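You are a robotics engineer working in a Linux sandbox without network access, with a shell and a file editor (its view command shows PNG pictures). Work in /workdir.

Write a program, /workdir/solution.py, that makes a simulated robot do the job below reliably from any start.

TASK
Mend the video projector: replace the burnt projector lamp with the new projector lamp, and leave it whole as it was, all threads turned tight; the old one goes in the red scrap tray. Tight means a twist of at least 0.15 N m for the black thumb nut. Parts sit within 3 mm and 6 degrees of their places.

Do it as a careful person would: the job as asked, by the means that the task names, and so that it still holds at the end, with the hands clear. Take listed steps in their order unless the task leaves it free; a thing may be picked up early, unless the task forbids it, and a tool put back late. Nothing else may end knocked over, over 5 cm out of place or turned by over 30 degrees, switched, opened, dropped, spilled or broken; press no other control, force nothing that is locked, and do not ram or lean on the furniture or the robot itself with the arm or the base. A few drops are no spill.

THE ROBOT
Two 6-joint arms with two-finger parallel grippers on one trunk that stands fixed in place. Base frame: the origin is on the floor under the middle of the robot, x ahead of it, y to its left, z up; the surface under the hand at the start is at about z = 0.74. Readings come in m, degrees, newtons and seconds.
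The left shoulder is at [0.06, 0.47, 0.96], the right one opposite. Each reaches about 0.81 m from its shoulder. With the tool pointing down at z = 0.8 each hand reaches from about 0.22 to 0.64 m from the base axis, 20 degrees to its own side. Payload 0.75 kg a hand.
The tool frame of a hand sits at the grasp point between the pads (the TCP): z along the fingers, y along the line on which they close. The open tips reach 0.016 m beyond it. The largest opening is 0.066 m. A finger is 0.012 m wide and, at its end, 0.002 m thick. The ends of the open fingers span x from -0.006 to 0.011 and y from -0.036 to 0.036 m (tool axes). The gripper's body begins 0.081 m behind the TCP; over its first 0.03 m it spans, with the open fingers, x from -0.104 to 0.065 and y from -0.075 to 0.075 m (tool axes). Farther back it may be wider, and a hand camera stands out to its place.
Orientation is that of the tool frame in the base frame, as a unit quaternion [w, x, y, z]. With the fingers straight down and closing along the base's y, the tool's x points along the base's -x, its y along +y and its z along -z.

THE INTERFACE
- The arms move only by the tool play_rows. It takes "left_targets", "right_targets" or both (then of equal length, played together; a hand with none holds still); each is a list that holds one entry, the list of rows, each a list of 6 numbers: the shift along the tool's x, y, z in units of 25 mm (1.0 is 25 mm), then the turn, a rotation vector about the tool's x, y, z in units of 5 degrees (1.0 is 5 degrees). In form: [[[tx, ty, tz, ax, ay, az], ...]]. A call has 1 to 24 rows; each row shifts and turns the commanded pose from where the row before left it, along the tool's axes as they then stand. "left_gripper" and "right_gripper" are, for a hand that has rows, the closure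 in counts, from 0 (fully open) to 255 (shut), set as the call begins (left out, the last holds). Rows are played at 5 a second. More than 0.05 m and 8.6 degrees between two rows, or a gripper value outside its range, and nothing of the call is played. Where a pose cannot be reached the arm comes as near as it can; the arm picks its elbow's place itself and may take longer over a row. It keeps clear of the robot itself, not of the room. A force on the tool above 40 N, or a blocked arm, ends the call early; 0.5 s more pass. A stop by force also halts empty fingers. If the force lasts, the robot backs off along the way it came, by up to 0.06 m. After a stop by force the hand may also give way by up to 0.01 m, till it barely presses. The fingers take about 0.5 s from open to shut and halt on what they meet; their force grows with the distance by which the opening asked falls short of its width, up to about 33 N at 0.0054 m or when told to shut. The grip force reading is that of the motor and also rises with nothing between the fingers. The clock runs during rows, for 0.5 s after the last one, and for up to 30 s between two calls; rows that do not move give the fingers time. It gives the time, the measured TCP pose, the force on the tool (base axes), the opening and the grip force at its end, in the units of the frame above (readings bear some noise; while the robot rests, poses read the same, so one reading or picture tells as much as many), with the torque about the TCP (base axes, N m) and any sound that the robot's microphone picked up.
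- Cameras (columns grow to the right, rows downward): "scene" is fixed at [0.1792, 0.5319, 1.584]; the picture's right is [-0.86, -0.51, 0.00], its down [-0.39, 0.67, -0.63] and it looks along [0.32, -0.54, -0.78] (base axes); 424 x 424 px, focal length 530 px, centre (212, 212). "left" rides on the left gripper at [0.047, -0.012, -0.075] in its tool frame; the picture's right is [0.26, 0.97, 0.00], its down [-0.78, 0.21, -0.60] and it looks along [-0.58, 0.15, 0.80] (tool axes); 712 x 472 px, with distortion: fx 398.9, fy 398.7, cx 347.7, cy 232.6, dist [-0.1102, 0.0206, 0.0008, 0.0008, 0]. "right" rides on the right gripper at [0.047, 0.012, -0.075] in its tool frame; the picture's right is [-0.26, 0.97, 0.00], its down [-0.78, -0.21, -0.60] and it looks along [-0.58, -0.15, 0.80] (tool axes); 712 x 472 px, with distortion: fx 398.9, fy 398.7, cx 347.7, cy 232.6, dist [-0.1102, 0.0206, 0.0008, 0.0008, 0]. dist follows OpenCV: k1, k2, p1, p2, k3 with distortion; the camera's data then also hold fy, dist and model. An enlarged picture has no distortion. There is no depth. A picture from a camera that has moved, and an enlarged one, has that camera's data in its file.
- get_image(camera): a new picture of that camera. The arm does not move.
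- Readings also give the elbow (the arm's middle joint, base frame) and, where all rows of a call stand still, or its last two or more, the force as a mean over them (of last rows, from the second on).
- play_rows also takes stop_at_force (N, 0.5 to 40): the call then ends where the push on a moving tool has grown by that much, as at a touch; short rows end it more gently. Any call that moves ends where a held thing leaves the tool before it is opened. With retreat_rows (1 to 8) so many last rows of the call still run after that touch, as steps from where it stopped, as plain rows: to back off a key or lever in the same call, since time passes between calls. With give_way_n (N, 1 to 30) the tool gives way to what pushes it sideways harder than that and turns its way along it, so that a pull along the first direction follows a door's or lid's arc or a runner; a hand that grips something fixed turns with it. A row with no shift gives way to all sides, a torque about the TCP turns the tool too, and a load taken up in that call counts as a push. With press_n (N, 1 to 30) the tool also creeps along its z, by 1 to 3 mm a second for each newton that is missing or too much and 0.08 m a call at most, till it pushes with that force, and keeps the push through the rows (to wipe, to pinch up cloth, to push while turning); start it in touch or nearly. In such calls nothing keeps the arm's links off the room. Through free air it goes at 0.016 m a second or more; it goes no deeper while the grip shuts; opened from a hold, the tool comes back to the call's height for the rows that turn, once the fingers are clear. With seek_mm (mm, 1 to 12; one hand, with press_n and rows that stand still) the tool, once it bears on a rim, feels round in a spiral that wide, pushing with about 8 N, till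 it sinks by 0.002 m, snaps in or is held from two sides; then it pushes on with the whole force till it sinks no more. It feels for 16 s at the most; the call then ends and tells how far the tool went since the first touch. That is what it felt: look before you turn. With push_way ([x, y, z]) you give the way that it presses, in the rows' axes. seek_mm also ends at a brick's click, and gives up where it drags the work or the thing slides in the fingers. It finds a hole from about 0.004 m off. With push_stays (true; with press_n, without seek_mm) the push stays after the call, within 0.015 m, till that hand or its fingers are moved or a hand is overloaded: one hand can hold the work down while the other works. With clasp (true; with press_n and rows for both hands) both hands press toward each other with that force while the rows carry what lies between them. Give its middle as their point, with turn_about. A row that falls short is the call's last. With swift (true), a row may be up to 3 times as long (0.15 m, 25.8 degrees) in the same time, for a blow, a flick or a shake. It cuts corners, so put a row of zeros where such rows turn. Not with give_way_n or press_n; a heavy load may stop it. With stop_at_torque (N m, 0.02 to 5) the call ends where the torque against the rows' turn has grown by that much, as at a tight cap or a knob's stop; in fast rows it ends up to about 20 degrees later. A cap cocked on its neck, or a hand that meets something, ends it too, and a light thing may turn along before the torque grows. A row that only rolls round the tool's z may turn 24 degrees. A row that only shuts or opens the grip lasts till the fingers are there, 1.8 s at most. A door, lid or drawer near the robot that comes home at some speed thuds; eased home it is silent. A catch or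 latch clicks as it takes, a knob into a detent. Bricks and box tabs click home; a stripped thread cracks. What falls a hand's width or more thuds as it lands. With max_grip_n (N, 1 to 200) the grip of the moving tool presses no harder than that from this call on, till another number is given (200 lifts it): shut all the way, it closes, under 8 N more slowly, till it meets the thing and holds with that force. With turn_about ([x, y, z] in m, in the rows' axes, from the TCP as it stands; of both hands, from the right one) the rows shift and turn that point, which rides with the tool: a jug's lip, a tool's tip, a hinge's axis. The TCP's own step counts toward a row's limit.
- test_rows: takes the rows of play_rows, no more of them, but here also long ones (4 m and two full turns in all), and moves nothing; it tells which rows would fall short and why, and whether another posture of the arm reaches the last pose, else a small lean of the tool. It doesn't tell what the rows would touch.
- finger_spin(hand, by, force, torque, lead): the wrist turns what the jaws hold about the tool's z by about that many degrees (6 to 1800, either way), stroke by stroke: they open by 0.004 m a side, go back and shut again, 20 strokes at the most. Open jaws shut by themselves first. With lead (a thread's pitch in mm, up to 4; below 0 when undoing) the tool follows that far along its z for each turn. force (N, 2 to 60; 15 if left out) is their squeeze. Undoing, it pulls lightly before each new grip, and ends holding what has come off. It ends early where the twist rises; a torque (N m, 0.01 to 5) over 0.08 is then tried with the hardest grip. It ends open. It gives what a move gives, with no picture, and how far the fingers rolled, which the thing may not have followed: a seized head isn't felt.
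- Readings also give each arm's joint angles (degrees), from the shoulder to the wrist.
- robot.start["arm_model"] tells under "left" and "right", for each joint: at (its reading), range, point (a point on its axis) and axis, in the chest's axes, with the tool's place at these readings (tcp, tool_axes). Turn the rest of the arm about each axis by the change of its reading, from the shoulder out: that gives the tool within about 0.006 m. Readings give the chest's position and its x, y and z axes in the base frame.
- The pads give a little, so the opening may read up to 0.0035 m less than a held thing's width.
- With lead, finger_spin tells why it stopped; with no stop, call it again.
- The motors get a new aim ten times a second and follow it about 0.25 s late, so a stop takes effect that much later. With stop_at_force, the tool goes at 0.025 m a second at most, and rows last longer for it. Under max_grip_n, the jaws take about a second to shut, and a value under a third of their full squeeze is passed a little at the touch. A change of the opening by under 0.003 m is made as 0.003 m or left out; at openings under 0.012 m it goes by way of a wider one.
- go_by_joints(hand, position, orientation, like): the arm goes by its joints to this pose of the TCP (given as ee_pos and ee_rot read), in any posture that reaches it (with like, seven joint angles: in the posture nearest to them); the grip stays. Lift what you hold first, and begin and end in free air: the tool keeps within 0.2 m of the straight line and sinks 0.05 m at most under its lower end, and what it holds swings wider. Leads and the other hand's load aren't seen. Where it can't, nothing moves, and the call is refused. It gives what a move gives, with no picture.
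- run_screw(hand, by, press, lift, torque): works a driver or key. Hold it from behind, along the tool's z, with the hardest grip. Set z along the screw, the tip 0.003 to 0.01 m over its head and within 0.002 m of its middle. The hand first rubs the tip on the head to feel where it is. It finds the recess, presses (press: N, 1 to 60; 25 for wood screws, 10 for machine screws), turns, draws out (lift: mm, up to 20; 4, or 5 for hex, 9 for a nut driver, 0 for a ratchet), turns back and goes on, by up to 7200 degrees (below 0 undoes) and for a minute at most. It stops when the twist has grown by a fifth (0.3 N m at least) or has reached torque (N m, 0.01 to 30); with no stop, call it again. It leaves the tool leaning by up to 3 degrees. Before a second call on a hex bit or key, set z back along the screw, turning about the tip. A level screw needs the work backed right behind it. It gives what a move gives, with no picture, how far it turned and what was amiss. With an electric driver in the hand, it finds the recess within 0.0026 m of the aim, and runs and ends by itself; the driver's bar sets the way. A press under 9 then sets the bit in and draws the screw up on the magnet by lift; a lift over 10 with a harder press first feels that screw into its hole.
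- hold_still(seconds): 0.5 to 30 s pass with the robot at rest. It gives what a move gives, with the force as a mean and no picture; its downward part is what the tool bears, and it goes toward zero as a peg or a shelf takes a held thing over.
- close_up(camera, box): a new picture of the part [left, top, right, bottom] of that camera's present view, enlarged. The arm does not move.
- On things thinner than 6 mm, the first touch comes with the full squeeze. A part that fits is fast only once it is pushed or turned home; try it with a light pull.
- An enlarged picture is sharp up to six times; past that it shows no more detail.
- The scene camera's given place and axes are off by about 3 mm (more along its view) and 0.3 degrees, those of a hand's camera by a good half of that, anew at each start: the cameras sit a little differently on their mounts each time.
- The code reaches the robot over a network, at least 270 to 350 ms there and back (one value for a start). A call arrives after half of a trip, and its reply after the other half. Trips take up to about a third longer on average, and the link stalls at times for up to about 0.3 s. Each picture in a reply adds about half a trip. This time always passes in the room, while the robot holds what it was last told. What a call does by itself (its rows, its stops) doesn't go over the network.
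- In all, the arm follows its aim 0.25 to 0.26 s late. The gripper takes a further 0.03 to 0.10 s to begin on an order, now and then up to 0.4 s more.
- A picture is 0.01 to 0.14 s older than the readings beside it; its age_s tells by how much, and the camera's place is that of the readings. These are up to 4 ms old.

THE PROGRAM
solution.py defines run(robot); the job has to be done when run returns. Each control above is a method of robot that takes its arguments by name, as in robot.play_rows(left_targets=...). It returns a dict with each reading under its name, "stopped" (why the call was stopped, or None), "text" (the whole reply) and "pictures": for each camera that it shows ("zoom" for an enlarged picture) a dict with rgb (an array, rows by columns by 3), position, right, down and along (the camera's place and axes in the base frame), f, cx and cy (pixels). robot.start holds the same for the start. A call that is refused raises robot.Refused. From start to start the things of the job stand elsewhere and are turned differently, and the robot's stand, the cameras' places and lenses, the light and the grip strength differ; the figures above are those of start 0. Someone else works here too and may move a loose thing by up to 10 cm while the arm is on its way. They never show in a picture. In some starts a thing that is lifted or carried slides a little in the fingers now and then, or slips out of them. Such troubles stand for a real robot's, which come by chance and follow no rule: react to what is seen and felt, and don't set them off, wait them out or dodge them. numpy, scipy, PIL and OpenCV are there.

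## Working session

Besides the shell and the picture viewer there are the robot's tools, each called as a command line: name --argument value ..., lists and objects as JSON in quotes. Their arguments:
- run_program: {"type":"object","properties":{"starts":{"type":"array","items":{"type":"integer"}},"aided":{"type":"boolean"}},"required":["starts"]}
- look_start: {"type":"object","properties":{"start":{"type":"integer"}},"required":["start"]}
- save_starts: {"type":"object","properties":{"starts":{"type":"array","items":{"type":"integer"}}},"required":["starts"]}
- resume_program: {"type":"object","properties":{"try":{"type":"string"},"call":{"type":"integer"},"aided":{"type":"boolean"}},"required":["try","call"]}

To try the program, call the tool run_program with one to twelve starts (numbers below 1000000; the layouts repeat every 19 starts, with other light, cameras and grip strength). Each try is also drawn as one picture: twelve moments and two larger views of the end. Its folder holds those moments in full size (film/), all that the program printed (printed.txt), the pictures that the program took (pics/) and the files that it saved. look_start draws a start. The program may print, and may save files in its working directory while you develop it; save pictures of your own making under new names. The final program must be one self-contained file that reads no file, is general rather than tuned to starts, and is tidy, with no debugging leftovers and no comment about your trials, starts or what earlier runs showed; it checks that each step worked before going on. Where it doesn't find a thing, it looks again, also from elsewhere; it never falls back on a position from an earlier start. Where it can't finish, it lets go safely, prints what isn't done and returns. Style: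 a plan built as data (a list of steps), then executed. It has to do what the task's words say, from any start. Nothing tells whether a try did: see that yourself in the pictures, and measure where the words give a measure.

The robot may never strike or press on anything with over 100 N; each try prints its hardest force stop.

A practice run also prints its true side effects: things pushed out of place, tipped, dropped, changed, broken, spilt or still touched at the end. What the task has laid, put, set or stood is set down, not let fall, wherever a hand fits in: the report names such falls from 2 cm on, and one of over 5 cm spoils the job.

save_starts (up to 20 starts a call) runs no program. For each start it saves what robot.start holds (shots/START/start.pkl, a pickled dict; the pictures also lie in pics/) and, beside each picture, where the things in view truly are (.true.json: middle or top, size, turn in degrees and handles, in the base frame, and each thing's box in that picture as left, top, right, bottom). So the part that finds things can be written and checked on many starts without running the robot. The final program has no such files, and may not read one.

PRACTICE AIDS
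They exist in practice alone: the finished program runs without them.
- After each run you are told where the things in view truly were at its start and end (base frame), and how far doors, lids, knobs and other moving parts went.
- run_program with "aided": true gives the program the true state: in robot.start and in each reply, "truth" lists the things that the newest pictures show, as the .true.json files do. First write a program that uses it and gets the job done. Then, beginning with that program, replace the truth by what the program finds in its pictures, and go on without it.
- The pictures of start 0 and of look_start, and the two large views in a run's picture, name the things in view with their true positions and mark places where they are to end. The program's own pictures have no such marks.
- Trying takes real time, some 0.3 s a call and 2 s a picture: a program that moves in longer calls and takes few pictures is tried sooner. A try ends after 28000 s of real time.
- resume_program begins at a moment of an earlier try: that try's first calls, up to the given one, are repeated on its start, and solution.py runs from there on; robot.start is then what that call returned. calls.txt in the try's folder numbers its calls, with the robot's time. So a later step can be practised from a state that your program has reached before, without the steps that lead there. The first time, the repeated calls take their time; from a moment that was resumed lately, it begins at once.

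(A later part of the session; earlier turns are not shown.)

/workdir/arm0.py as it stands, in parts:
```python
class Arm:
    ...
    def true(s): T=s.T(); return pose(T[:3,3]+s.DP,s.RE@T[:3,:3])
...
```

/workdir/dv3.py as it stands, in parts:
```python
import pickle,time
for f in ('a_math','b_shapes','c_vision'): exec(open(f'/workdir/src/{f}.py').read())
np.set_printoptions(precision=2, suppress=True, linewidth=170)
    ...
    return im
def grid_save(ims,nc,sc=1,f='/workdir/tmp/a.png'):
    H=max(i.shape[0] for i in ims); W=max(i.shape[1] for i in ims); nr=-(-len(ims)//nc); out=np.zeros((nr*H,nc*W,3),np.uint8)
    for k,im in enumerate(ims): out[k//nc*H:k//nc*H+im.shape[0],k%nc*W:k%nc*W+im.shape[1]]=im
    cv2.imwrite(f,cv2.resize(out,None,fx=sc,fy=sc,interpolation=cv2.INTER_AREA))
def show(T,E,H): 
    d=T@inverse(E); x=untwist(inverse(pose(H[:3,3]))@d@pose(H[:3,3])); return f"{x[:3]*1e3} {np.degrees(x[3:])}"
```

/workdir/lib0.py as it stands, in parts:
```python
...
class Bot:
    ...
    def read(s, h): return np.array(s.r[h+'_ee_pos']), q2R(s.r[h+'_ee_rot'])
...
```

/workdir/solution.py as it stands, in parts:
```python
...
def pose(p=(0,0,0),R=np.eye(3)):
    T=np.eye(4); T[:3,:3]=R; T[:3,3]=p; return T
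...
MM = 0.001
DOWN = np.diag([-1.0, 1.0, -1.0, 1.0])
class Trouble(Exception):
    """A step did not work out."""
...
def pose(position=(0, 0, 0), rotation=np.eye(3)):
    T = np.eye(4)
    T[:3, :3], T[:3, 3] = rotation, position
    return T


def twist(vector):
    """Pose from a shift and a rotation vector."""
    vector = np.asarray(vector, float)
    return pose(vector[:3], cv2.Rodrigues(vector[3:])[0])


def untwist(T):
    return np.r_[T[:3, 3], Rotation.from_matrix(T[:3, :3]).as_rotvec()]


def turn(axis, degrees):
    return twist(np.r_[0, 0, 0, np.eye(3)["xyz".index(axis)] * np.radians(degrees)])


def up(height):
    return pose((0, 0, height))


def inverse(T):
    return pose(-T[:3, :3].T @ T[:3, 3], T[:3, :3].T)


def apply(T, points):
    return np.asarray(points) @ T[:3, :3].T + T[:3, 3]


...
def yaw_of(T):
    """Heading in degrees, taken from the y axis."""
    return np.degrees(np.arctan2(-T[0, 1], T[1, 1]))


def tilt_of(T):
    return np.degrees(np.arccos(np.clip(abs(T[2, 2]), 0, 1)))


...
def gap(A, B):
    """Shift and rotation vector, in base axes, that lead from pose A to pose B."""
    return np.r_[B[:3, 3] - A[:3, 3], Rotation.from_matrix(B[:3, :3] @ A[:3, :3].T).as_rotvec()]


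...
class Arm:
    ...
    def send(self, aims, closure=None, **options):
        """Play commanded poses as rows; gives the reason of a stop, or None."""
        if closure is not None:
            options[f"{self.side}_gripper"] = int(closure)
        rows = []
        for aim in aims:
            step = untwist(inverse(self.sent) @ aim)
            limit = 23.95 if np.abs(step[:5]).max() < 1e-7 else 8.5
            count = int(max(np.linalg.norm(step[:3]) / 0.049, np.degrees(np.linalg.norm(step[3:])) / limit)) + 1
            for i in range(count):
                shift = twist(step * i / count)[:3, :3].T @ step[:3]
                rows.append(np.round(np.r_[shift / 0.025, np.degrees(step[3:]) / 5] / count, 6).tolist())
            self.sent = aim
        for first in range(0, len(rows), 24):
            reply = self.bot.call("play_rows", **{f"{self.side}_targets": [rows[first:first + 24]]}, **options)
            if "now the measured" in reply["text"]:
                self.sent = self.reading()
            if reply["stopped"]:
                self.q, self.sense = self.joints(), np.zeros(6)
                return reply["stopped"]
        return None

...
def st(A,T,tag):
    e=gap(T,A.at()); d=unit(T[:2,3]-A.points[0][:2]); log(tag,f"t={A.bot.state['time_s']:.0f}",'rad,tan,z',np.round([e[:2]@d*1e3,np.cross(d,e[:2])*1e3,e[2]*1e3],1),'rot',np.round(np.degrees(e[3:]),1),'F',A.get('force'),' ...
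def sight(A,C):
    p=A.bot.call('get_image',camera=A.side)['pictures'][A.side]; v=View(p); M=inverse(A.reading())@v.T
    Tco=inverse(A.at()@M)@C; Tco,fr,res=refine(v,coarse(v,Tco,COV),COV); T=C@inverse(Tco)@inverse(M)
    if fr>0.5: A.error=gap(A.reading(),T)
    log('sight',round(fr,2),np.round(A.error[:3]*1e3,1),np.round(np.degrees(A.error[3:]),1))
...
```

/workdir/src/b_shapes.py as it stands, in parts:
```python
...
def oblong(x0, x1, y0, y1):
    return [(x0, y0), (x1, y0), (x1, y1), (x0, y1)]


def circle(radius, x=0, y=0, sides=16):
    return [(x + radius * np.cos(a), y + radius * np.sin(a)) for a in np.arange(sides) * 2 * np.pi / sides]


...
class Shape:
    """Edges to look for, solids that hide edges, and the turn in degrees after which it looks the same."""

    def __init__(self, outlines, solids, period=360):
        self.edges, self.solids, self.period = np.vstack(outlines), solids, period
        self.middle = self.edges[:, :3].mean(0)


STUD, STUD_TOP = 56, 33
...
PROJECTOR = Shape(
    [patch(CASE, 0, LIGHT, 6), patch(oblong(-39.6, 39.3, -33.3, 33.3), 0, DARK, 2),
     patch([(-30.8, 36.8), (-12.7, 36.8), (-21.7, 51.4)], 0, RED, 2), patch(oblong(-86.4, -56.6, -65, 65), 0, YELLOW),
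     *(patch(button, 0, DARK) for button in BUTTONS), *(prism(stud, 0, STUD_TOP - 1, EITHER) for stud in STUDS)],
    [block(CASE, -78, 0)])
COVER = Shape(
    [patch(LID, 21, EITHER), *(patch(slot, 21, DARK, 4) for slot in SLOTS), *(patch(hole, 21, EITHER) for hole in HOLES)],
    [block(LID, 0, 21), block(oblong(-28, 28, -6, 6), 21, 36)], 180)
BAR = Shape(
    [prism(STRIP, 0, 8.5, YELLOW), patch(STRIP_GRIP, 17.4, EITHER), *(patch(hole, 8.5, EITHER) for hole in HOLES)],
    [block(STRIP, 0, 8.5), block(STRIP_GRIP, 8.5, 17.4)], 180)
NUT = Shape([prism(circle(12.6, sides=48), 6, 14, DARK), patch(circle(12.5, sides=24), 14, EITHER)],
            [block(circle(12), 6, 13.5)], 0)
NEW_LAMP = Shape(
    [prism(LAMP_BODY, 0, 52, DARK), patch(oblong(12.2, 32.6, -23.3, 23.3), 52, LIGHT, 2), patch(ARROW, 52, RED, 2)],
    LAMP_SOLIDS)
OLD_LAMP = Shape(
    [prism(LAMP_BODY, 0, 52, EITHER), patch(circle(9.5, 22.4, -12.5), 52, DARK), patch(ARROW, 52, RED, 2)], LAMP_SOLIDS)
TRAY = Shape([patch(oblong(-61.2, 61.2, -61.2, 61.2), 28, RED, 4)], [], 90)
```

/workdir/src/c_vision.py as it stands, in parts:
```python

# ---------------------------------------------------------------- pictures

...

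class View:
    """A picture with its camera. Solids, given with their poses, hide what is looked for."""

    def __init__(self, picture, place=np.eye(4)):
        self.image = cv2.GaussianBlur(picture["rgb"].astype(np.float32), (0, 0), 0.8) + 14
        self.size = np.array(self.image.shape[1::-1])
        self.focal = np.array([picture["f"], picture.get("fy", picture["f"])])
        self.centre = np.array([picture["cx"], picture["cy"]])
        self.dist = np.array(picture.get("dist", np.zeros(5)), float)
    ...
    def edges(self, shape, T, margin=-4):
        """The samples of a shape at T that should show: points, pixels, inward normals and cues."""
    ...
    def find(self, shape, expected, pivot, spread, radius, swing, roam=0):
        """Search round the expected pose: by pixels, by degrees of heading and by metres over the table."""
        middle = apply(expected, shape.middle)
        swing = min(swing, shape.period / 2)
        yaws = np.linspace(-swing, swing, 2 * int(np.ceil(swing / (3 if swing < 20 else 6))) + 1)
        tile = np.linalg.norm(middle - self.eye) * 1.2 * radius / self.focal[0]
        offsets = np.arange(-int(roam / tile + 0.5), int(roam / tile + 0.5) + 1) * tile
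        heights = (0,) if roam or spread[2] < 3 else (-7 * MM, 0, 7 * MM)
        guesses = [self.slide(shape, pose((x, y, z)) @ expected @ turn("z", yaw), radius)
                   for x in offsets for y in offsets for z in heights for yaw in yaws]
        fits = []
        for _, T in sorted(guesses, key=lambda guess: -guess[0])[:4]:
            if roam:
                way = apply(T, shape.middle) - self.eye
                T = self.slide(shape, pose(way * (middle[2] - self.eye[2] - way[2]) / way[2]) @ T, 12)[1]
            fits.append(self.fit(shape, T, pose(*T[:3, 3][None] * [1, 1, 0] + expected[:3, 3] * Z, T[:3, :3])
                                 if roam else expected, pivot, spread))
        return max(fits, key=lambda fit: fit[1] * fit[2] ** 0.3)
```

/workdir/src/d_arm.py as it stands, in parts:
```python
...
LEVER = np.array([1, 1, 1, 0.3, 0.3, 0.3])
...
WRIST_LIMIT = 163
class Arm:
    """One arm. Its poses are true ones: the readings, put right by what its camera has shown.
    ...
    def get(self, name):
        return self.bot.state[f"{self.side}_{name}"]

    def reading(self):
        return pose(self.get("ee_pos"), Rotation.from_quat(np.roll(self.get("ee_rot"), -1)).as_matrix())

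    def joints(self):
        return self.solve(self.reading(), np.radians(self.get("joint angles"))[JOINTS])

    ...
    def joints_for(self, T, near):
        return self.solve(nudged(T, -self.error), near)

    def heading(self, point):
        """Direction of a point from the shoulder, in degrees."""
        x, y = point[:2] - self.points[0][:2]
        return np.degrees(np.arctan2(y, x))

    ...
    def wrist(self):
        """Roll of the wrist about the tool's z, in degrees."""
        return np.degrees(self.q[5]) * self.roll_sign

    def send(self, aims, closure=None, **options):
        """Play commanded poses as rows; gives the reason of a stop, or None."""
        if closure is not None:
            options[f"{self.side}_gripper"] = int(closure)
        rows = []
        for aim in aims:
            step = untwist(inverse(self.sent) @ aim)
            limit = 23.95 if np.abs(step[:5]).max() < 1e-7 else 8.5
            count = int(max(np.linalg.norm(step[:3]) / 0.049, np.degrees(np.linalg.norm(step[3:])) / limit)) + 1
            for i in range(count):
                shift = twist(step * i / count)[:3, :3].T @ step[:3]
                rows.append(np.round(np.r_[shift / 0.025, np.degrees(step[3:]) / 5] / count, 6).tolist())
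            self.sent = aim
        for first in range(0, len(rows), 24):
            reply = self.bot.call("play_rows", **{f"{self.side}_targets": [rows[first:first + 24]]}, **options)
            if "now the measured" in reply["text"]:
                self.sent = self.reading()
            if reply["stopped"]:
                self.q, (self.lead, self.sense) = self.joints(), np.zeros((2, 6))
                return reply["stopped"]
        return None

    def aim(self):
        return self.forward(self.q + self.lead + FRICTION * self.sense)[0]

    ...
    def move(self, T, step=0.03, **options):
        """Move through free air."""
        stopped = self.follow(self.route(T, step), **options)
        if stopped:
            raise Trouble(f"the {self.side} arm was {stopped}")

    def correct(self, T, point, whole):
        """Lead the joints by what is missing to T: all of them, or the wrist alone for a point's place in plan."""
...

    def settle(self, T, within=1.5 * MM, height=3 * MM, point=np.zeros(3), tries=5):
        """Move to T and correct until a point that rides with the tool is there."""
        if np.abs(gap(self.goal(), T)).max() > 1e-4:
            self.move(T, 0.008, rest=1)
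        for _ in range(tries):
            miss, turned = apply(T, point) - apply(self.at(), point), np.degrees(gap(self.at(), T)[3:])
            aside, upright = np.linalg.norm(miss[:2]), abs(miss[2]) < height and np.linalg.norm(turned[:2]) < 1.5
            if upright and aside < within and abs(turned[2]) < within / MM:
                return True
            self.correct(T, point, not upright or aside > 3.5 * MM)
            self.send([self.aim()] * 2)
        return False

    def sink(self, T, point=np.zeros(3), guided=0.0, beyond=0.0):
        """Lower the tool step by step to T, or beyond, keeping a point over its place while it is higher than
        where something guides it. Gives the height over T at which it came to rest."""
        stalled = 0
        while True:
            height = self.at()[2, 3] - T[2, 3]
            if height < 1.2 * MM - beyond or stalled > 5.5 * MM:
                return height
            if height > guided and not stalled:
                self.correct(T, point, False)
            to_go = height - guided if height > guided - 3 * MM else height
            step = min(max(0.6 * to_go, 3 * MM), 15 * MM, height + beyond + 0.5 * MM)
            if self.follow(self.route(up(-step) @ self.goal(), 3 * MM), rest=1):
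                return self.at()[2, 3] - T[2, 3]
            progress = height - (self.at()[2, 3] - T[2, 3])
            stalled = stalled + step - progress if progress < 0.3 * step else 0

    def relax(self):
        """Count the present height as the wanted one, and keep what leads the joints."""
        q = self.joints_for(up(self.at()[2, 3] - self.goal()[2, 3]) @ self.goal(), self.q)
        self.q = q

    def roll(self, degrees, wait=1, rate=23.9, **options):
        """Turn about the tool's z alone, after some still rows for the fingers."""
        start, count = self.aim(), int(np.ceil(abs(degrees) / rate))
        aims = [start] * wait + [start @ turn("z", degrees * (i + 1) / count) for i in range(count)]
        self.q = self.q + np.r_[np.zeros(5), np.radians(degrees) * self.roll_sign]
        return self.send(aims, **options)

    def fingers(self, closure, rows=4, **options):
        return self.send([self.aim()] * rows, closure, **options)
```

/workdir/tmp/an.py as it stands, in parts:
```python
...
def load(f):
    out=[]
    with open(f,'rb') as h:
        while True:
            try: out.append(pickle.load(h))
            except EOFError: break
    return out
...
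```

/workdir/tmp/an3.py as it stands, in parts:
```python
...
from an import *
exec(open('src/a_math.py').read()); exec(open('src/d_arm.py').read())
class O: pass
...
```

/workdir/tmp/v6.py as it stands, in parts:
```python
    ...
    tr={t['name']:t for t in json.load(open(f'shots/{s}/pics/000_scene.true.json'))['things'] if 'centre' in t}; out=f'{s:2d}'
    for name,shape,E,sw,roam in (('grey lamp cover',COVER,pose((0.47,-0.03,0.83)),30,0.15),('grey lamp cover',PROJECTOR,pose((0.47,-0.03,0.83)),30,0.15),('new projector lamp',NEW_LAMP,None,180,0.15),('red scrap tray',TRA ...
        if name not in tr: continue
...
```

```bash
cd /workdir && python3 - <<'E'
s=open('src/d_arm.py').read()
old=s[s.index("    def settle(self"):s.index("    def sink(self")]
new='''    def settle(self, T, within=1.5 * MM, height=3 * MM, point=np.zeros(3), tries=6):
        """Move to T and correct until a point that rides with the tool is there."""
        for attempt in range(tries):
            miss, turned = apply(T, point) - apply(self.at(), point), np.degrees(gap(self.at(), T)[3:])
            aside, upright = np.linalg.norm(miss[:2]), abs(miss[2]) < height and np.linalg.norm(turned[:2]) < 1.5
            if upright and aside < within and abs(turned[2]) < within / MM:
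                return True
            if attempt == 0 and np.linalg.norm(gap(self.goal(), T) * LEVER) > 1 * MM:
                self.move(T, 0.008, rest=1)
            else:
                self.correct(T, point, not upright or aside > 3.5 * MM)
                self.send([self.aim()] * 2)
        return False

'''
s=s.replace(old,new)
old=s[s.index("    def relax(self"):s.index("    def roll(self")]
s=s.replace(old,'''    def relax(self):
        """Stop pressing down: the present height becomes the wanted one."""
        self.q = self.joints_for(up(max(self.at()[2, 3] - self.goal()[2, 3], 0)) @ self.goal(), self.q)

''')
s=s.replace("self.q, (self.lead, self.sense) = self.joints(), np.zeros((2, 6))","self.q, self.sense = self.joints(), np.zeros(6)")
open('src/d_arm.py','w').write(s)
E
cat > src/e_things.py <<'E'


# ---------------------------------------------------------------- things

BOARD, CASE_TOP = 0.752, 0.830
CLEAR_HEIGHT = CASE_TOP + 56 * MM
FINGERTIP = 17 * MM
HOVER = 45 * MM
PITCH, THREAD = 1 * MM, 6 * MM
STROKE = 2 * WRIST_LIMIT
MOST_LEAN = 15


def at_mm(x, y, z=0):
    return pose(np.array([x, y, z]) * MM)


class Thing:
    """A thing of the job. It rides on a base (another thing, a hand or None for the room).

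    room: its ground plan and height; grip: the tool's pose on it; width, closure and force: what the fingers
    span, how far they close beforehand and how hard they hold; seat: its place in the projector;
    entry: the height over the seat from which it is guided; spots: where each hand likes to lay it aside.
    """

    def __init__(self, name, shape, room, grip=None, width=0, closure=100, force=200, seat=None, entry=0, spots=None):
        self.name, self.shape, self.room, self.grip, self.seat, self.spots = name, shape, room, grip, seat, spots
        self.width, self.closure, self.force, self.entry = width * MM, closure, force, entry * MM
        self.base, self.local = None, None

    def at(self):
        return self.local if self.base is None else self.base.at() @ self.local

    def put(self, base, T):
        self.base, self.local = base, T if base is None else inverse(base.at()) @ T

    def ground(self, T, margin=0.0):
        x0, x1, y0, y1, _ = self.room
        corners = oblong(x0 - margin, x1 + margin, y0 - margin, y1 + margin)
        return apply(T, np.c_[corners, np.zeros(4)] * MM)[:, :2].astype(np.float32)


def make_things():
    lamp = dict(room=(-35, 35, -29, 29, 67), grip=at_mm(-22.7, 0, 71) @ DOWN @ turn("z", 90), width=11.5,
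                seat=at_mm(0, 0, -52), entry=52, spots={"right": (-165, 0), "left": (-165, 100)})
    nut = dict(shape=NUT, room=(-25, 25, -25, 25, 14), grip=at_mm(0, 0, 20) @ DOWN, width=25, closure=115, force=25,
               entry=6, spots={"right": (-180, -165), "left": (-180, 180)})
    things = [
        Thing("projector", PROJECTOR, (-111, 95, -85, 195, 111)),
        Thing("tray", TRAY, (-62, 62, -62, 62, 28)),
        Thing("old lamp", OLD_LAMP, **lamp),
        Thing("new lamp", NEW_LAMP, **lamp),
        Thing("bar", BAR, (-10, 10, -64, 64, 18), at_mm(0, 0, 26) @ DOWN, width=39.6, closure=50,
              seat=at_mm(0, 0), entry=STUD_TOP, spots={"right": (-165, -30), "left": (-165, 30)}),
        Thing("cover", COVER, (-48, 48, -72, 72, 36), at_mm(0, 0, 40.5) @ DOWN, width=12,
              seat=at_mm(0, 0), entry=STUD_TOP - 18, spots={"right": (-90, -180), "left": (-150, 285)}),
        Thing("right nut", seat=at_mm(0, -STUD, 21), **nut),
        Thing("left nut", seat=at_mm(0, STUD, 21), **nut)]
    return {thing.name: thing for thing in things}
E
cat > src/f_job.py <<'E'


# ---------------------------------------------------------------- the job

class Job:
    def __init__(self, robot):
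        self.robot, self.state = robot, dict(robot.start)
        self.arms = [Arm(self, "right"), Arm(self, "left")]
        self.things = make_things()
        self.projector, self.cover, self.tray = (self.things[name] for name in ("projector", "cover", "tray"))
        self.board = None

    def call(self, name, **arguments):
        reply = getattr(self.robot, name)(**arguments)
        self.state.update(reply)
        return reply

    # ------------------------------------------------------------ seeing

    def shoot(self, camera):
        self.picture = self.call("get_image", camera=camera)["pictures"][camera]

    def view(self, arm, thing):
        """The last picture, with all that may hide a thing in it."""
        view = View(self.picture, arm.at() @ inverse(arm.reading()))
        view.solids = [(arm.at(), finger) for finger in fingers(arm.get("grip_width"))]
        for other in self.things.values():
            if other is not thing and other.local is not None:
                view.solids += [(other.at(), solid) for solid in other.shape.solids]
        return view

    def sight(self, arm, thing, roam=0.0):
        """Find a standing thing in the last picture. Its height and level tell the hand's error, the rest its place."""
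        hand, expected, view = arm.at(), thing.at(), self.view(arm, thing)
        pivot = pose(hand[:3, 3])
        way = 0.45 if arm.sighted is None else min(0.45, np.linalg.norm(gap(arm.sighted, hand) * LEVER ** 2))
        upright = (1 + 15 * way, 0.5 + 12 * way, 0.5 + 12 * way)
        near = view.find(thing.shape, expected, pivot, (3 + 60 * way, 3 + 60 * way, *upright, 1 + 20 * way), 16, 0)
        far = view.find(thing.shape, expected, pivot, (50, 50, *upright, 30), 80, 180 if roam else 9, roam)
        seen, share, count = far if merit(far) > 1.15 * merit(near) else near
        if share < thing.shape.needs or count < 30:
            return False
        fix = twist(np.r_[0, 0, 0, np.cross(seen[:3, 2], Z)])
        fix = pivot @ fix @ inverse(pivot)
        fix = up(expected[2, 3] - (fix @ seen)[2, 3]) @ fix
        if not arm.aligned and self.projector in (thing, thing.base):
            fix, arm.aligned = expected @ inverse(seen), True
        arm.error = gap(arm.reading(), fix @ hand)
        if thing.shape.period and not roam:
            arm.sighted = arm.at()
        seen = pose((fix @ seen)[:3, 3]) @ turn("z", yaw_of(fix @ seen))
        if thing.base is None:
            thing.local = seen
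        else:
            thing.base.local = seen @ inverse(thing.local)
        return True

    def sight_load(self, arm):
        """Find in the last picture how the held thing sits in the fingers."""
        thing, view = arm.load, self.view(arm, arm.load)
        seen, share, count = view.find(thing.shape, thing.at(), arm.at(), (4, 1, 4, 2, 5, 2), 24, 0)
        if share < 0.8 * thing.shape.needs or count < 20:
            return False
        thing.put(arm, seen)
        return True

    def stands(self, arm, thing, T):
        """How a thing stands in the last picture, seen from the place T; None if it isn't near."""
        seen, share, count = self.view(arm, thing).find(thing.shape, T, T, (3, 3, 4, 3, 3, 4), 24, 0)
        return untwist(inverse(T) @ seen) if share > 0.8 * thing.shape.needs and count >= 20 else None

    def landmark(self, thing):
        """What to look at for a thing's place."""
        if thing.base is not self.projector:
            return thing
        return self.cover if self.cover.base is self.projector else self.projector

    def search(self, arm, thing):
        """Look for a thing from several places above where it was thought to be."""
        middle = thing.at()[:3, 3]
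        for back, swing in ((0.08, 0), (0.18, 0), (0.0, 0), (0.1, 18), (0.1, -18)):
            distance = np.clip(np.linalg.norm(middle[:2] - arm.points[0][:2]) - back, 0.24, 0.48)
            outward = pose(arm.points[0] * [1, 1, 0]) @ turn("z", arm.heading(middle) + swing)
            self.travel(arm, outward @ pose((distance, 0, 1.0)) @ DOWN)
            self.shoot(arm.side)
            if self.sight(arm, thing, roam=0.13):
                return
        raise Trouble(f"the {thing.name} is not to be seen")

    # ------------------------------------------------------------ planning

    def facing(self, arm, thing, T):
        """A round thing's pose turned away from the shoulder; any other as it is."""
        return T if thing.shape.period else pose(T[:3, 3]) @ turn("z", arm.heading(T[:3, 3]))

    def reaches(self, arm, thing, grip, place):
        """Roll of the wrist with which an arm holds a thing at a place and above it; None if it can't."""
        T = self.facing(arm, thing, place) @ grip
        for lift in (max(HOVER, CLEAR_HEIGHT - place[2, 3]), 0):
            strain, roll = arm.strain(up(lift) @ T)
            if strain > 0.1:
                return None
        return roll

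    def choose_grip(self, thing, places, arms=None):
        """The hand and the grip, leaning as little as may be, that serve at all the places; None if there is none."""
        options = []
        for arm in arms or self.arms:
            distance = max(np.linalg.norm(place[:2, 3] - arm.points[0][:2]) for place in places)
            for flip in (0, 180) if thing.shape.period else (0,):
                for lean in sorted(range(-MOST_LEAN, MOST_LEAN + 1, 3), key=abs) if distance < 0.75 else ():
                    grip = thing.grip @ turn("z", flip) @ up(10 * MM) @ turn("y", lean) @ up(-10 * MM)
                    rolls = [self.reaches(arm, thing, grip, place) for place in places]
                    if None not in rolls:
                        options.append((abs(lean) + np.abs(rolls).max() / 25 + 20 * distance, arm, grip))
                        break
        return min(options, key=lambda option: option[0])[1:] if options else None

    def free_spot(self, thing, side, usable):
        """The usable place on the board that is clear of all things and nearest to a hand's liking."""
        others = [other for other in self.things.values() if other is not thing and other.base is None]
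        x0, _, y0, y1, height = thing.room
        spots = [(x, y) for x in range(-180, -59, 15) for y in range(-180, 301, 15)
                 if x + x0 > -210 and y + y0 > -260 and y + y1 < 360]
        for spot in sorted(spots, key=lambda spot: np.linalg.norm(np.subtract(spot, thing.spots[side]))):
            T = self.board @ at_mm(*spot)
            margins = [40 if other.room[4] > height + 40 and height < 20 else 15 for other in others]
            if not any(cv2.intersectConvexConvex(thing.ground(T, margin), other.ground(other.at()))[0] > 0
                       for other, margin in zip(others, margins)) and usable(T):
                return T
        raise Trouble(f"there is no room to lay the {thing.name} down")

    # ------------------------------------------------------------ moving

    def travel(self, arm, T):
        """Go to T over the top of all things, with the other arm out of the way."""
        for other in self.arms:
            if other is not arm and np.linalg.norm(other.goal()[:3, 3] - other.home[:3, 3]) > 0.04:
                self.go_over(other, other.home)
        self.go_over(arm, T)

    def go_over(self, arm, T):
        start = arm.goal()
        if np.linalg.norm(gap(start, T)[[0, 1, 5]] * LEVER[[0, 1, 5]] ** 2) > 0.03:
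            safe = CLEAR_HEIGHT + (arm.at()[2, 3] - arm.load.at()[2, 3] if arm.load else FINGERTIP)
            if arm.at()[2, 3] < safe - 6 * MM:
                arm.settle(up(safe - start[2, 3]) @ start, 10 * MM, 8 * MM, tries=3)
            if T[2, 3] < safe:
                arm.move(up(safe - T[2, 3]) @ T)
        arm.move(T, 0.025)
        self.check_load(arm)

    def check_load(self, arm):
        thing = arm.load
        if thing and not self.spans(arm, thing):
            T = thing.at()
            thing.put(None, pose((*T[:2, 3], BOARD)) @ turn("z", yaw_of(T)))
            arm.load = None
            raise Trouble(f"the {thing.name} has left the fingers")

    def spans(self, arm, thing):
        return -5 * MM < arm.get("grip_width") - thing.width < 3 * MM

    def hover(self, arm, landmark, target):
        """Go to a pose, given as a function, that depends on a landmark, and look until the two agree."""
        for _ in range(4):
            self.travel(arm, target())
            self.shoot(arm.side)
            if not self.sight(arm, landmark):
                return False
            if np.linalg.norm(gap(arm.goal(), target()) * LEVER) < 10 * MM:
                break
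        return True

    def approach(self, thing, choose):
        """Bring an open hand over a thing, wherever it has got to; gives the hand and its grip."""
        for _ in range(3):
            arm, grip = choose()
            landmark = self.landmark(thing)
            if self.hover(arm, landmark, lambda: up(HOVER) @ self.facing(arm, thing, thing.at()) @ grip):
                return arm, grip
            self.search(arm, landmark)
        raise Trouble(f"the {thing.name} can't be made out from above")

    def straddle(self, arm, thing, T):
        """Lower the fingers on either side of a thing."""
        arm.move(up(20 * MM) @ T, 0.008, closure=thing.closure, rest=1)
        arm.settle(up(20 * MM) @ T, 2 * MM, 4 * MM)
        if arm.sink(T) > 3.5 * MM:
            self.rise(arm)
            raise Trouble(f"the fingers don't get down at the {thing.name}")

    def rise(self, arm):
        arm.move(up(arm.at()[2, 3] + HOVER + 5 * MM - arm.goal()[2, 3]) @ arm.goal(), 0.012)
        arm.fingers(0, 2)

    def pick(self, thing, choose):
        arm, grip = self.approach(thing, choose)
        T = self.facing(arm, thing, thing.at())
        self.straddle(arm, thing, T @ grip)
        arm.fingers(255, 6, max_grip_n=thing.force)
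        if not self.spans(arm, thing):
            arm.fingers(thing.closure)
            self.rise(arm)
            raise Trouble(f"the fingers have missed the {thing.name}")
        lift = 14 * MM + thing.entry * (thing.base is self.projector)
        arm.load, thing.base, thing.local = thing, arm, inverse(grip)
        arm.settle(up(lift) @ T @ grip, 10 * MM, 8 * MM, tries=3)
        self.check_load(arm)
        self.shoot(arm.side)
        self.sight_load(arm)

    def holding(self, arm, T):
        """The hand's pose that brings its load to T."""
        return self.facing(arm, arm.load, T) @ inverse(arm.load.local)

    def let_go(self, arm, base, T):
        thing, arm.load = arm.load, None
        arm.relax()
        arm.fingers(thing.closure)
        thing.put(base, self.facing(arm, thing, T) if base is None else T)
        self.rise(arm)

    def set_down(self, arm, T, rim=0.0):
        """Set the load down on a level surface, over a rim of some height."""
        thing = arm.load
        self.travel(arm, up(rim + 25 * MM) @ self.holding(arm, T))
        self.shoot(arm.side)
        self.sight_load(arm)
        arm.settle(up(rim + 18 * MM) @ self.holding(arm, T), 3 * MM, 6 * MM)
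        height = arm.sink(self.holding(arm, T), beyond=8 * MM)
        self.check_load(arm)
        if height > 9 * MM:
            raise Trouble(f"something is under the {thing.name}")
        self.let_go(arm, None, T)

    def insert(self, arm, seat):
        """Lower the load into its seat in the projector, trying again where it catches."""
        thing, projector = arm.load, self.projector
        landmark = self.cover if self.cover.base is projector else projector

        def target(height):
            return up(height) @ self.holding(arm, projector.at() @ seat)

        above = max(thing.entry + 25 * MM, CLEAR_HEIGHT - (projector.at() @ seat)[2, 3])
        if not self.hover(arm, landmark, lambda: target(above)):
            self.search(arm, landmark)
            self.hover(arm, landmark, lambda: target(above))
        self.sight_load(arm)
        for attempt in range(12):
            arm.settle(target(thing.entry + 10 * MM), 3 * MM, 3 * MM)
            self.check_load(arm)
            self.shoot(arm.side)
            self.sight_load(arm)
            self.sight(arm, landmark)
            aside = turn("z", 137.5 * attempt) @ pose((0.45 * MM * np.sqrt(max(attempt - 1, 0)), 0, 0))
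            point = apply(thing.local, Z * (thing.entry - STUD_TOP * MM) * -(thing is self.cover))
            shift = pose(aside[:3, 3])
            arm.settle(shift @ target(thing.entry + 7 * MM), 0.6 * MM, 4 * MM, point)
            height = arm.sink(shift @ target(0), point, thing.entry, 3 * MM)
            self.check_load(arm)
            if height < 3 * MM:
                return self.let_go(arm, projector, projector.at() @ seat)
            arm.move(target(thing.entry + 20 * MM), 0.008)
        raise Trouble(f"the {thing.name} doesn't go into its place")

    def bring(self, thing, goal):
        """Take a thing in a grip that serves at its goal too, by way of the board if one hand can't do both."""
        def choose():
            return self.choose_grip(thing, [thing.at(), goal]) or self.choose_grip(thing, [thing.at()])

        if thing.base not in self.arms:
            self.pick(thing, choose)
        arm = thing.base
        if self.reaches(arm, thing, inverse(thing.local), goal) is None:
            self.set_down(arm, self.free_spot(thing, arm.side, lambda T: (
                self.reaches(arm, thing, inverse(thing.local), T) is not None and self.choose_grip(thing, [T, goal]))))
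            self.pick(thing, choose)
        return thing.base

    # ------------------------------------------------------------ threads

    def reach_nut(self, nut, way):
        """Put the open fingers round a nut on its stud, with the wrist wound up for a stroke."""
        arm, grip = self.approach(nut, lambda: self.choose_grip(nut, [nut.at()]))
        arm.roll(-way * WRIST_LIMIT - arm.wrist())
        self.straddle(arm, nut, self.on_nut(arm, nut, grip))
        return arm, grip

    def on_nut(self, arm, nut, grip):
        T = self.facing(arm, nut, nut.at()) @ grip
        return T @ turn("z", np.degrees(untwist(inverse(T) @ arm.goal())[5]))

    def stroke(self, arm, nut, grip, way, **options):
        """Turn a nut as far as the wrist goes; gives the degrees that it turned and the reason of a stop."""
        if abs(way * WRIST_LIMIT + arm.wrist()) > 15:
            arm.roll(-way * WRIST_LIMIT - arm.wrist(), wait=2, closure=nut.closure)
        self.shoot(arm.side)
        self.sight(arm, self.cover)
        arm.settle(self.on_nut(arm, nut, grip), 1.6 * MM, 2.5 * MM, point=Z * 10 * MM)
        start = arm.wrist()
        stopped = arm.roll(way * WRIST_LIMIT - start, wait=5, closure=255, max_grip_n=nut.force, **options)
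        if not self.spans(arm, nut):
            arm.fingers(nut.closure)
            self.rise(arm)
            raise Trouble(f"the fingers have lost the {nut.name}")
        turned = arm.wrist() - start
        rise = np.clip(nut.local[2, 3] - nut.seat[2, 3] - turned / 360 * PITCH, 0, THREAD)
        nut.local = up(rise) @ nut.seat
        return turned, stopped

    # ------------------------------------------------------------ steps

    def survey(self):
        right, left = self.arms
        for arm in self.arms:
            arm.move(arm.home, closure=0)
        self.shoot("scene")
        guess = pose((0.46, -0.03, CASE_TOP))
        whole = Shape([PROJECTOR.edges, COVER.edges], COVER.solids)
        T, share, _ = View(self.picture).find(whole, guess, guess, (100, 100, 1, 0.3, 0.3, 30), 40, 36, 0.2)
        self.projector.put(None, pose((*T[:2, 3], CASE_TOP)) @ turn("z", yaw_of(T)) if share > 0.35 else guess)
        for name in ("old lamp", "bar", "cover", "right nut", "left nut"):
            self.things[name].base, self.things[name].local = self.projector, self.things[name].seat
        if share <= 0.35:
            right.aligned = True
            self.search(right, self.cover)
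        self.board = up(BOARD - CASE_TOP) @ self.projector.at()
        for arm, thing, place in ((left, self.things["new lamp"], at_mm(30, 280)), (right, self.tray, at_mm(40, -190))):
            thing.put(None, self.board @ place)
            self.search(arm, thing)

    def undo(self, nut):
        arm, grip = self.reach_nut(nut, -1)
        turned = 0
        while -turned < 360 * (THREAD / PITCH + 0.9):
            turned += self.stroke(arm, nut, grip, -1)[0]
        arm.fingers(nut.closure)
        self.rise(arm)

    def lay_aside(self, thing):
        if thing.base not in self.arms:
            self.pick(thing, lambda: self.choose_grip(thing, [thing.at()]))
        arm = thing.base
        self.set_down(arm, self.free_spot(
            thing, arm.side, lambda T: self.reaches(arm, thing, inverse(thing.local), T) is not None))

    def scrap(self, thing):
        def goal():
            return pose(self.tray.at()[:3, 3] + Z * 4 * MM, self.board[:3, :3])

        arm = self.bring(thing, goal())
        if not self.hover(arm, self.tray, lambda: up(CLEAR_HEIGHT - BOARD) @ self.holding(arm, goal())):
            self.search(arm, self.tray)
        self.set_down(arm, goal(), rim=24 * MM)

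    def fit(self, thing):
        seat = thing.seat if thing.shape.period else up(THREAD) @ thing.seat
        self.insert(self.bring(thing, self.projector.at() @ seat), seat)

    def tighten(self, nut):
        arm, grip = self.reach_nut(nut, 1)
        turned = 0
        while turned < 360 * (THREAD / PITCH + 3):
            slow = turned + STROKE > 360 * (THREAD / PITCH - 0.5)
            more, stopped = self.stroke(arm, nut, grip, 1, rate=8 if slow else 23.9, stop_at_torque=0.2)
            turned += more
            if stopped:
                break
        arm.fingers(nut.closure)
        self.rise(arm)

    def withdraw(self):
        for arm in self.arms:
            self.go_over(arm, arm.home)


PLAN = [
    ("survey",),
    ("undo", "right nut"), ("lay_aside", "right nut"),
    ("undo", "left nut"), ("lay_aside", "left nut"),
    ("lay_aside", "cover"),
    ("lay_aside", "bar"),
    ("scrap", "old lamp"),
    ("fit", "new lamp"),
    ("fit", "bar"),
    ("fit", "cover"),
    ("fit", "right nut"), ("tighten", "right nut"),
    ("fit", "left nut"), ("tighten", "left nut"),
    ("withdraw",),
]
E
python3 - <<'E'
s=open('/workdir/src/b_shapes.py').read()
s=s.replace('''    """Edges to look for, solids that hide edges, and the turn in degrees after which it looks the same."""

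    def __init__(self, outlines, solids, period=360):
        self.edges, self.solids, self.period = np.vstack(outlines), solids, period''','''    """Edges to look for, solids that hide edges, the turn in degrees after which it looks the same,
    and the share of its edges that has to show."""

    def __init__(self, outlines, solids, period=360, needs=0.5):
        self.edges, self.solids, self.period, self.needs = np.vstack(outlines), solids, period, needs''')
open('/workdir/src/b_shapes.py','w').write(s)
s=open('/workdir/src/c_vision.py').read()
s=s.replace("        return max(fits, key=lambda fit: fit[1] * fit[2] ** 0.3)","        return max(fits, key=merit)")
s=s.replace("class View:",'''def merit(fit):
    _, share, count = fit
    return share * count ** 0.3


class View:''')
open('/workdir/src/c_vision.py','w').write(s)
E
cat > src/z_dev.py <<'E'


# ================================================================ development harness
import pickle, base64, traceback, time
np.set_printoptions(precision=1, suppress=True, linewidth=200, floatmode="fixed")
JOB = [None]
def log(*a):
    with open("log.txt", "a") as f: print(f"{JOB[0].state['time_s']:6.1f}", *a, file=f)
def d6(x): return f"{x[:3]*1e3}{np.degrees(x[3:])}"
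def wrap(cls, name, before=None, after=None):
    f = getattr(cls, name)
    def g(s, *a, **k):
        b = before(s, *a, **k) if before else None
        r = f(s, *a, **k)
        if after: after(s, b, r, *a, **k)
        return r
    setattr(cls, name, g)
FITS = []; N = [0, 0]
wrap(View, "find", after=lambda s, b, r, shape, *a, **k: FITS.append((s, shape, r)))
def mark(tag):
    v, shape, r = max(FITS, key=lambda f: merit(f[2])); im = JOB[0].canvas
    for u in v.edges(shape, r[0])[1]: cv2.circle(im, (int(u[0]*16), int(u[1]*16)), 14, (0, 255, 0), -1, cv2.LINE_AA, 4)
    cv2.imwrite(f"v{N[0]:03d}.jpg", im, [cv2.IMWRITE_JPEG_QUALITY, 88])
    t = " ".join(f"{f[2][1]:.2f}/{f[2][2]}" for f in FITS); FITS.clear(); return f"v{N[0]:03d} {tag} {t}"
def shot(s, b, r, camera):
    N[0] += 1; s.canvas = s.picture["rgb"][:, :, ::-1].copy(); FITS.clear()
    pic = dict(s.picture); pic["rgb"] = cv2.imencode(".png", pic["rgb"])[1]
    pickle.dump(dict(pic=pic, camera=camera, snap=snap(s), state={k: v for k, v in s.state.items() if k not in ("pictures", "arm_model")}), open(f"v{N[0]:03d}.pkl", "wb"))
wrap(Job, "shoot", after=shot)
wrap(Job, "sight", lambda s, arm, t, roam=0: (arm.error.copy(), t.at()), lambda s, b, r, arm, t, roam=0: log(mark(f"sight {arm.side[0]} {t.name}"), "OK" if r else "FAIL", "err", d6(arm.error), "moved", gap(b[1], t.at())[:2]*1e3, f"{np.degrees(gap(b[1], t.at())[5]):.1f}"))
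wrap(Job, "sight_load", lambda s, arm: arm.load.local, lambda s, b, r, arm: log(mark(f"load {arm.load.name}"), "OK" if r else "FAIL", "change", d6(gap(b, arm.load.local))))
wrap(Job, "stands", after=lambda s, b, r, arm, t, T: log(mark(f"stands {t.name}"), None if r is None else d6(r)))
def called(s, b, r, name, **k):
    N[1] += 1
    extra = [l for l in r["text"].split("\n") if "sound" in l.lower() or "short" in l.lower() or "heard" in l.lower()]
    if r.get("stopped") or extra or name == "finger_spin": log("  !!", name, r.get("stopped"), extra, r["text"][:300] if name == "finger_spin" else "")
wrap(Job, "call", after=called)
def pt(s, T, point=np.zeros(3)):
    e = gap(T, s.at()); e[:3] = apply(s.at(), point) - apply(T, point); return d6(e)
wrap(Arm, "settle", lambda s, *a, **k: N[1], lambda s, b, r, T, within=0.0015, height=0, point=np.zeros(3), **k: (N[1] > b and within < 0.005) and log("  settle", r, N[1]-b, pt(s, T, point)))
wrap(Arm, "sink", lambda s, *a, **k: N[1], lambda s, b, r, T, point=np.zeros(3), *a, **k: log("  sink", N[1]-b, pt(s, T, point), "F", s.get("force")))
wrap(Job, "stroke", after=lambda s, b, r, arm, nut, grip, way, **k: log("  stroke", f"{r[0]:.0f}", pt(arm, s.on_nut(arm, nut, grip), Z*0.01), "w", arm.get("grip_width"), "M", arm.get("moment")[2]))
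wrap(Job, "choose_grip", after=lambda s, b, r, t, *a: log("  grip", t.name, r and (r[0].side, round(tilt_of(r[1])), round(yaw_of(r[1])))))
wrap(Job, "free_spot", after=lambda s, b, r, t, *a: log("  spot", t.name, (inverse(s.board) @ r)[:2, 3]*1e3))
def snap(job):
    ref = lambda o: None if o is None else getattr(o, "side", None) or o.name
    return dict(t=job.state["time_s"], n=N[0], board=job.board,
        arms={a.side: {k: (ref(v) if k == "load" else v) for k, v in a.__dict__.items() if k != "bot"} for a in job.arms},
        things={n: (ref(t.base), t.local) for n, t in job.things.items()})
def restore(robot, d):
    job = Job.__new__(Job); job.robot = robot; job.state = dict(robot.start); job.things = make_things(); job.arms = []
    job.projector, job.cover, job.tray = (job.things[n] for n in ("projector", "cover", "tray")); job.board = d["board"]; N[0] = d["n"]
    for side, v in d["arms"].items():
        a = Arm.__new__(Arm); a.__dict__.update(v); a.bot = job; a.load = job.things.get(v["load"]); job.arms.append(a)
    names = {**job.things, **{a.side: a for a in job.arms}, None: None}
    for n, (b, T) in d["things"].items(): job.things[n].base, job.things[n].local = names[b], T
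    return job
def run(robot):
    job = JOB[0] = restore(robot, pickle.loads(base64.b64decode(BLOB))) if BLOB else Job(robot)
    for i, (action, *names) in list(enumerate(PLAN))[FIRST:LAST]:
        log("=====", i, action, names); pickle.dump(snap(job), open(f"ck{i}.pkl", "wb"))
        for attempt in range(3):
            try:
                getattr(job, action)(*(job.things[n] for n in names)); break
            except Trouble as e:
                log("TROUBLE", e); print(i, action, names, e)
        else:
            return
    pickle.dump(snap(job), open(f"ck{LAST}.pkl", "wb")); log("DONE")
E
cat > build.py <<'E'
import sys,base64,pickle,os
# build.py [last] [run_dir first]   |  build.py final
parts=''.join(open(f'src/{f}.py').read() for f in ('a_math','b_shapes','c_vision','d_arm','e_things','f_job'))
a=sys.argv[1:]
if a and a[0]=='final': open('solution.py','w').write(parts+open('src/g_run.py').read()); sys.exit()
last=int(a[0]) if a else 99; blob=None; first=0
if len(a)>1:
    first=int(a[2]); raw=open(f'{a[1]}/ck{first}.pkl','rb').read(); blob=base64.b64encode(raw).decode(); t=pickle.loads(raw)['t']
    print('call',[l.split()[0] for l in open(a[1]+'/calls.txt') if l[0].isdigit() and abs(float(l.split()[1])-t)<0.051])
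extra=open('src/y_try.py').read() if os.path.exists('src/y_try.py') else ''
open('solution.py','w').write(parts+open('src/z_dev.py').read()+extra+f'\nBLOB={blob!r}\nFIRST,LAST={first},{last}\n')
E
cat > fake.py <<'E'
# dry run with a kinematic stand-in for the robot (no pictures): checks planning on all layouts
import sys,json,pickle,os,time
os.chdir('/workdir/tmp')
exec(''.join(open(f'/workdir/src/{f}.py').read() for f in ('a_math','b_shapes','c_vision','d_arm','e_things','f_job')))
class R: pass
for s in map(int,sys.argv[1:]):
    r=R(); r.start=pickle.load(open(f'/workdir/shots/{s}/start.pkl','rb')); j=Job(r); tr={}
    for cam in ('left','right','scene'): tr.update({t['name']:t for t in json.load(open(f'/workdir/shots/{s}/pics/000_{cam}.true.json'))['things'] if 'centre' in t})
    P=lambda n,z: pose((*tr[n]['centre'][:2],z))@turn('z',tr[n]['yaw']+90)
    j.projector.put(None,P('grey lamp cover',CASE_TOP)); j.board=P('grey lamp cover',BOARD); j.tray.put(None,P('red scrap tray',BOARD)); j.things['new lamp'].put(None,P('new projector lamp',BOARD))
    for n in ("old lamp", "bar", "cover", "right nut", "left nut"): j.things[n].base,j.things[n].local=j.projector,j.things[n].seat
    out=[]; t0=time.time()
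    def pick(t,choose):
        a,g=choose(); t.base,t.local,a.load=a,inverse(g),t; out.append(f"{t.name[0]+t.name.split()[-1][0]}:{a.side[0]}{tilt_of(g):.0f}")
    def sd(a,T,rim=0): a.load.put(None,T); a.load=None; out[-1]+='(%d,%d)'%tuple(np.round((inverse(j.board)@T)[:2,3]*1e3))
    def ins(a,seat): a.load.base,a.load.local=j.projector,seat; a.load=None
    j.pick,j.set_down,j.insert,j.hover=pick,sd,ins,lambda *a: True
    try:
        for act,*n in PLAN:
            if act in('lay_aside','scrap','fit'): getattr(j,act)(j.things[n[0]])
    except Exception as e: out.append(repr(e))
    print(s,' '.join(out),f'{time.time()-t0:.0f}s')
E
python3 fake.py 0 1 2 3 4 5 6 9 11 12 13 15 18
```

```text
0 rn:r0(-180,-165) ln:l9(-180,180) cc:r9(-90,-180) bb:r6(-165,-30) ol:r6(50,-190) nl:l0(-165,105) nl:r6 bb:r6 cc:r9 rn:r0 ln:l9 2s
1 rn:r0(-180,-165) ln:l9(-180,180) cc:r9(-90,-180) bb:r6(-165,-30) ol:r6(50,-190) nl:l0(-165,105) nl:r6 bb:r6 cc:r9 rn:r0 ln:l9 1s
2 rn:r0(-180,-165) ln:l9(-180,180) cc:r9(-90,-180) bb:r6(-165,-30) ol:r6(50,-190) nl:l0(-165,105) nl:r6 bb:r6 cc:r9 rn:r0 ln:l9 2s
3 rn:r0(-180,-165) ln:r0(-180,-90) cc:r0(-90,-180) bb:r0(-165,15) ol:r0(50,-190) nl:l0(-165,135) nl:r0 bb:r0 cc:r0 rn:r0 ln:r0 1s
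4 rn:r0(-180,-165) ln:l9(-180,180) cc:r9(-90,-180) bb:r6(-165,-30) ol:r6(50,-190) nl:l0(-165,105) nl:r6 bb:r6 cc:r9 rn:r0 ln:l9 2s
5 rn:l9(-180,180) ln:l0(-180,105) cc:l0 Trouble('there is no room to lay the cover down') 0s
6 rn:r0(-180,-165) ln:r6(-180,-90) cc:r0(-90,-180) bb:r0(-165,15) ol:r0(50,-190) TypeError('cannot unpack non-iterable NoneType object') 0s
9 rn:r3(-180,-165) ln:l0(-180,180) cc:l15 Trouble('there is no room to lay the cover down') 0s
11 rn:r3(-180,-165) ln:l0(-180,180) cc:l15(-90,285) bb:l12(-165,30) ol:l12(-165,-90) ol:r0(50,-190) nl:l12 bb:l12 cc:l15 rn:r3 ln:l0 1s
12 rn:r3(-180,-165) ln:l0(-180,180) cc:l15 Trouble('there is no room to lay the cover down') 0s
13 rn:r0(-180,-165) ln:r0(-180,-90) cc:r0(-90,-180) bb:r0(-165,15) ol:r0(50,-190) nl:l0(-165,180) nl:r0 bb:r0 cc:r0 rn:r0 ln:r0 1s
15 rn:r0(-180,-165) ln:l9(-180,180) cc:r9(-90,-180) bb:r6(-165,-30) ol:r6(50,-190) nl:l0(-165,105) nl:r6 bb:r6 cc:r9 rn:r0 ln:l9 2s
18 rn:r0(-180,-165) ln:r15(-180,-90) cc:r9(-90,-180) bb:r6(-165,15) ol:r6(50,-190) nl:l0(-165,135) nl:r9 bb:r6 cc:r9 rn:r0 ln:r15 1s
```

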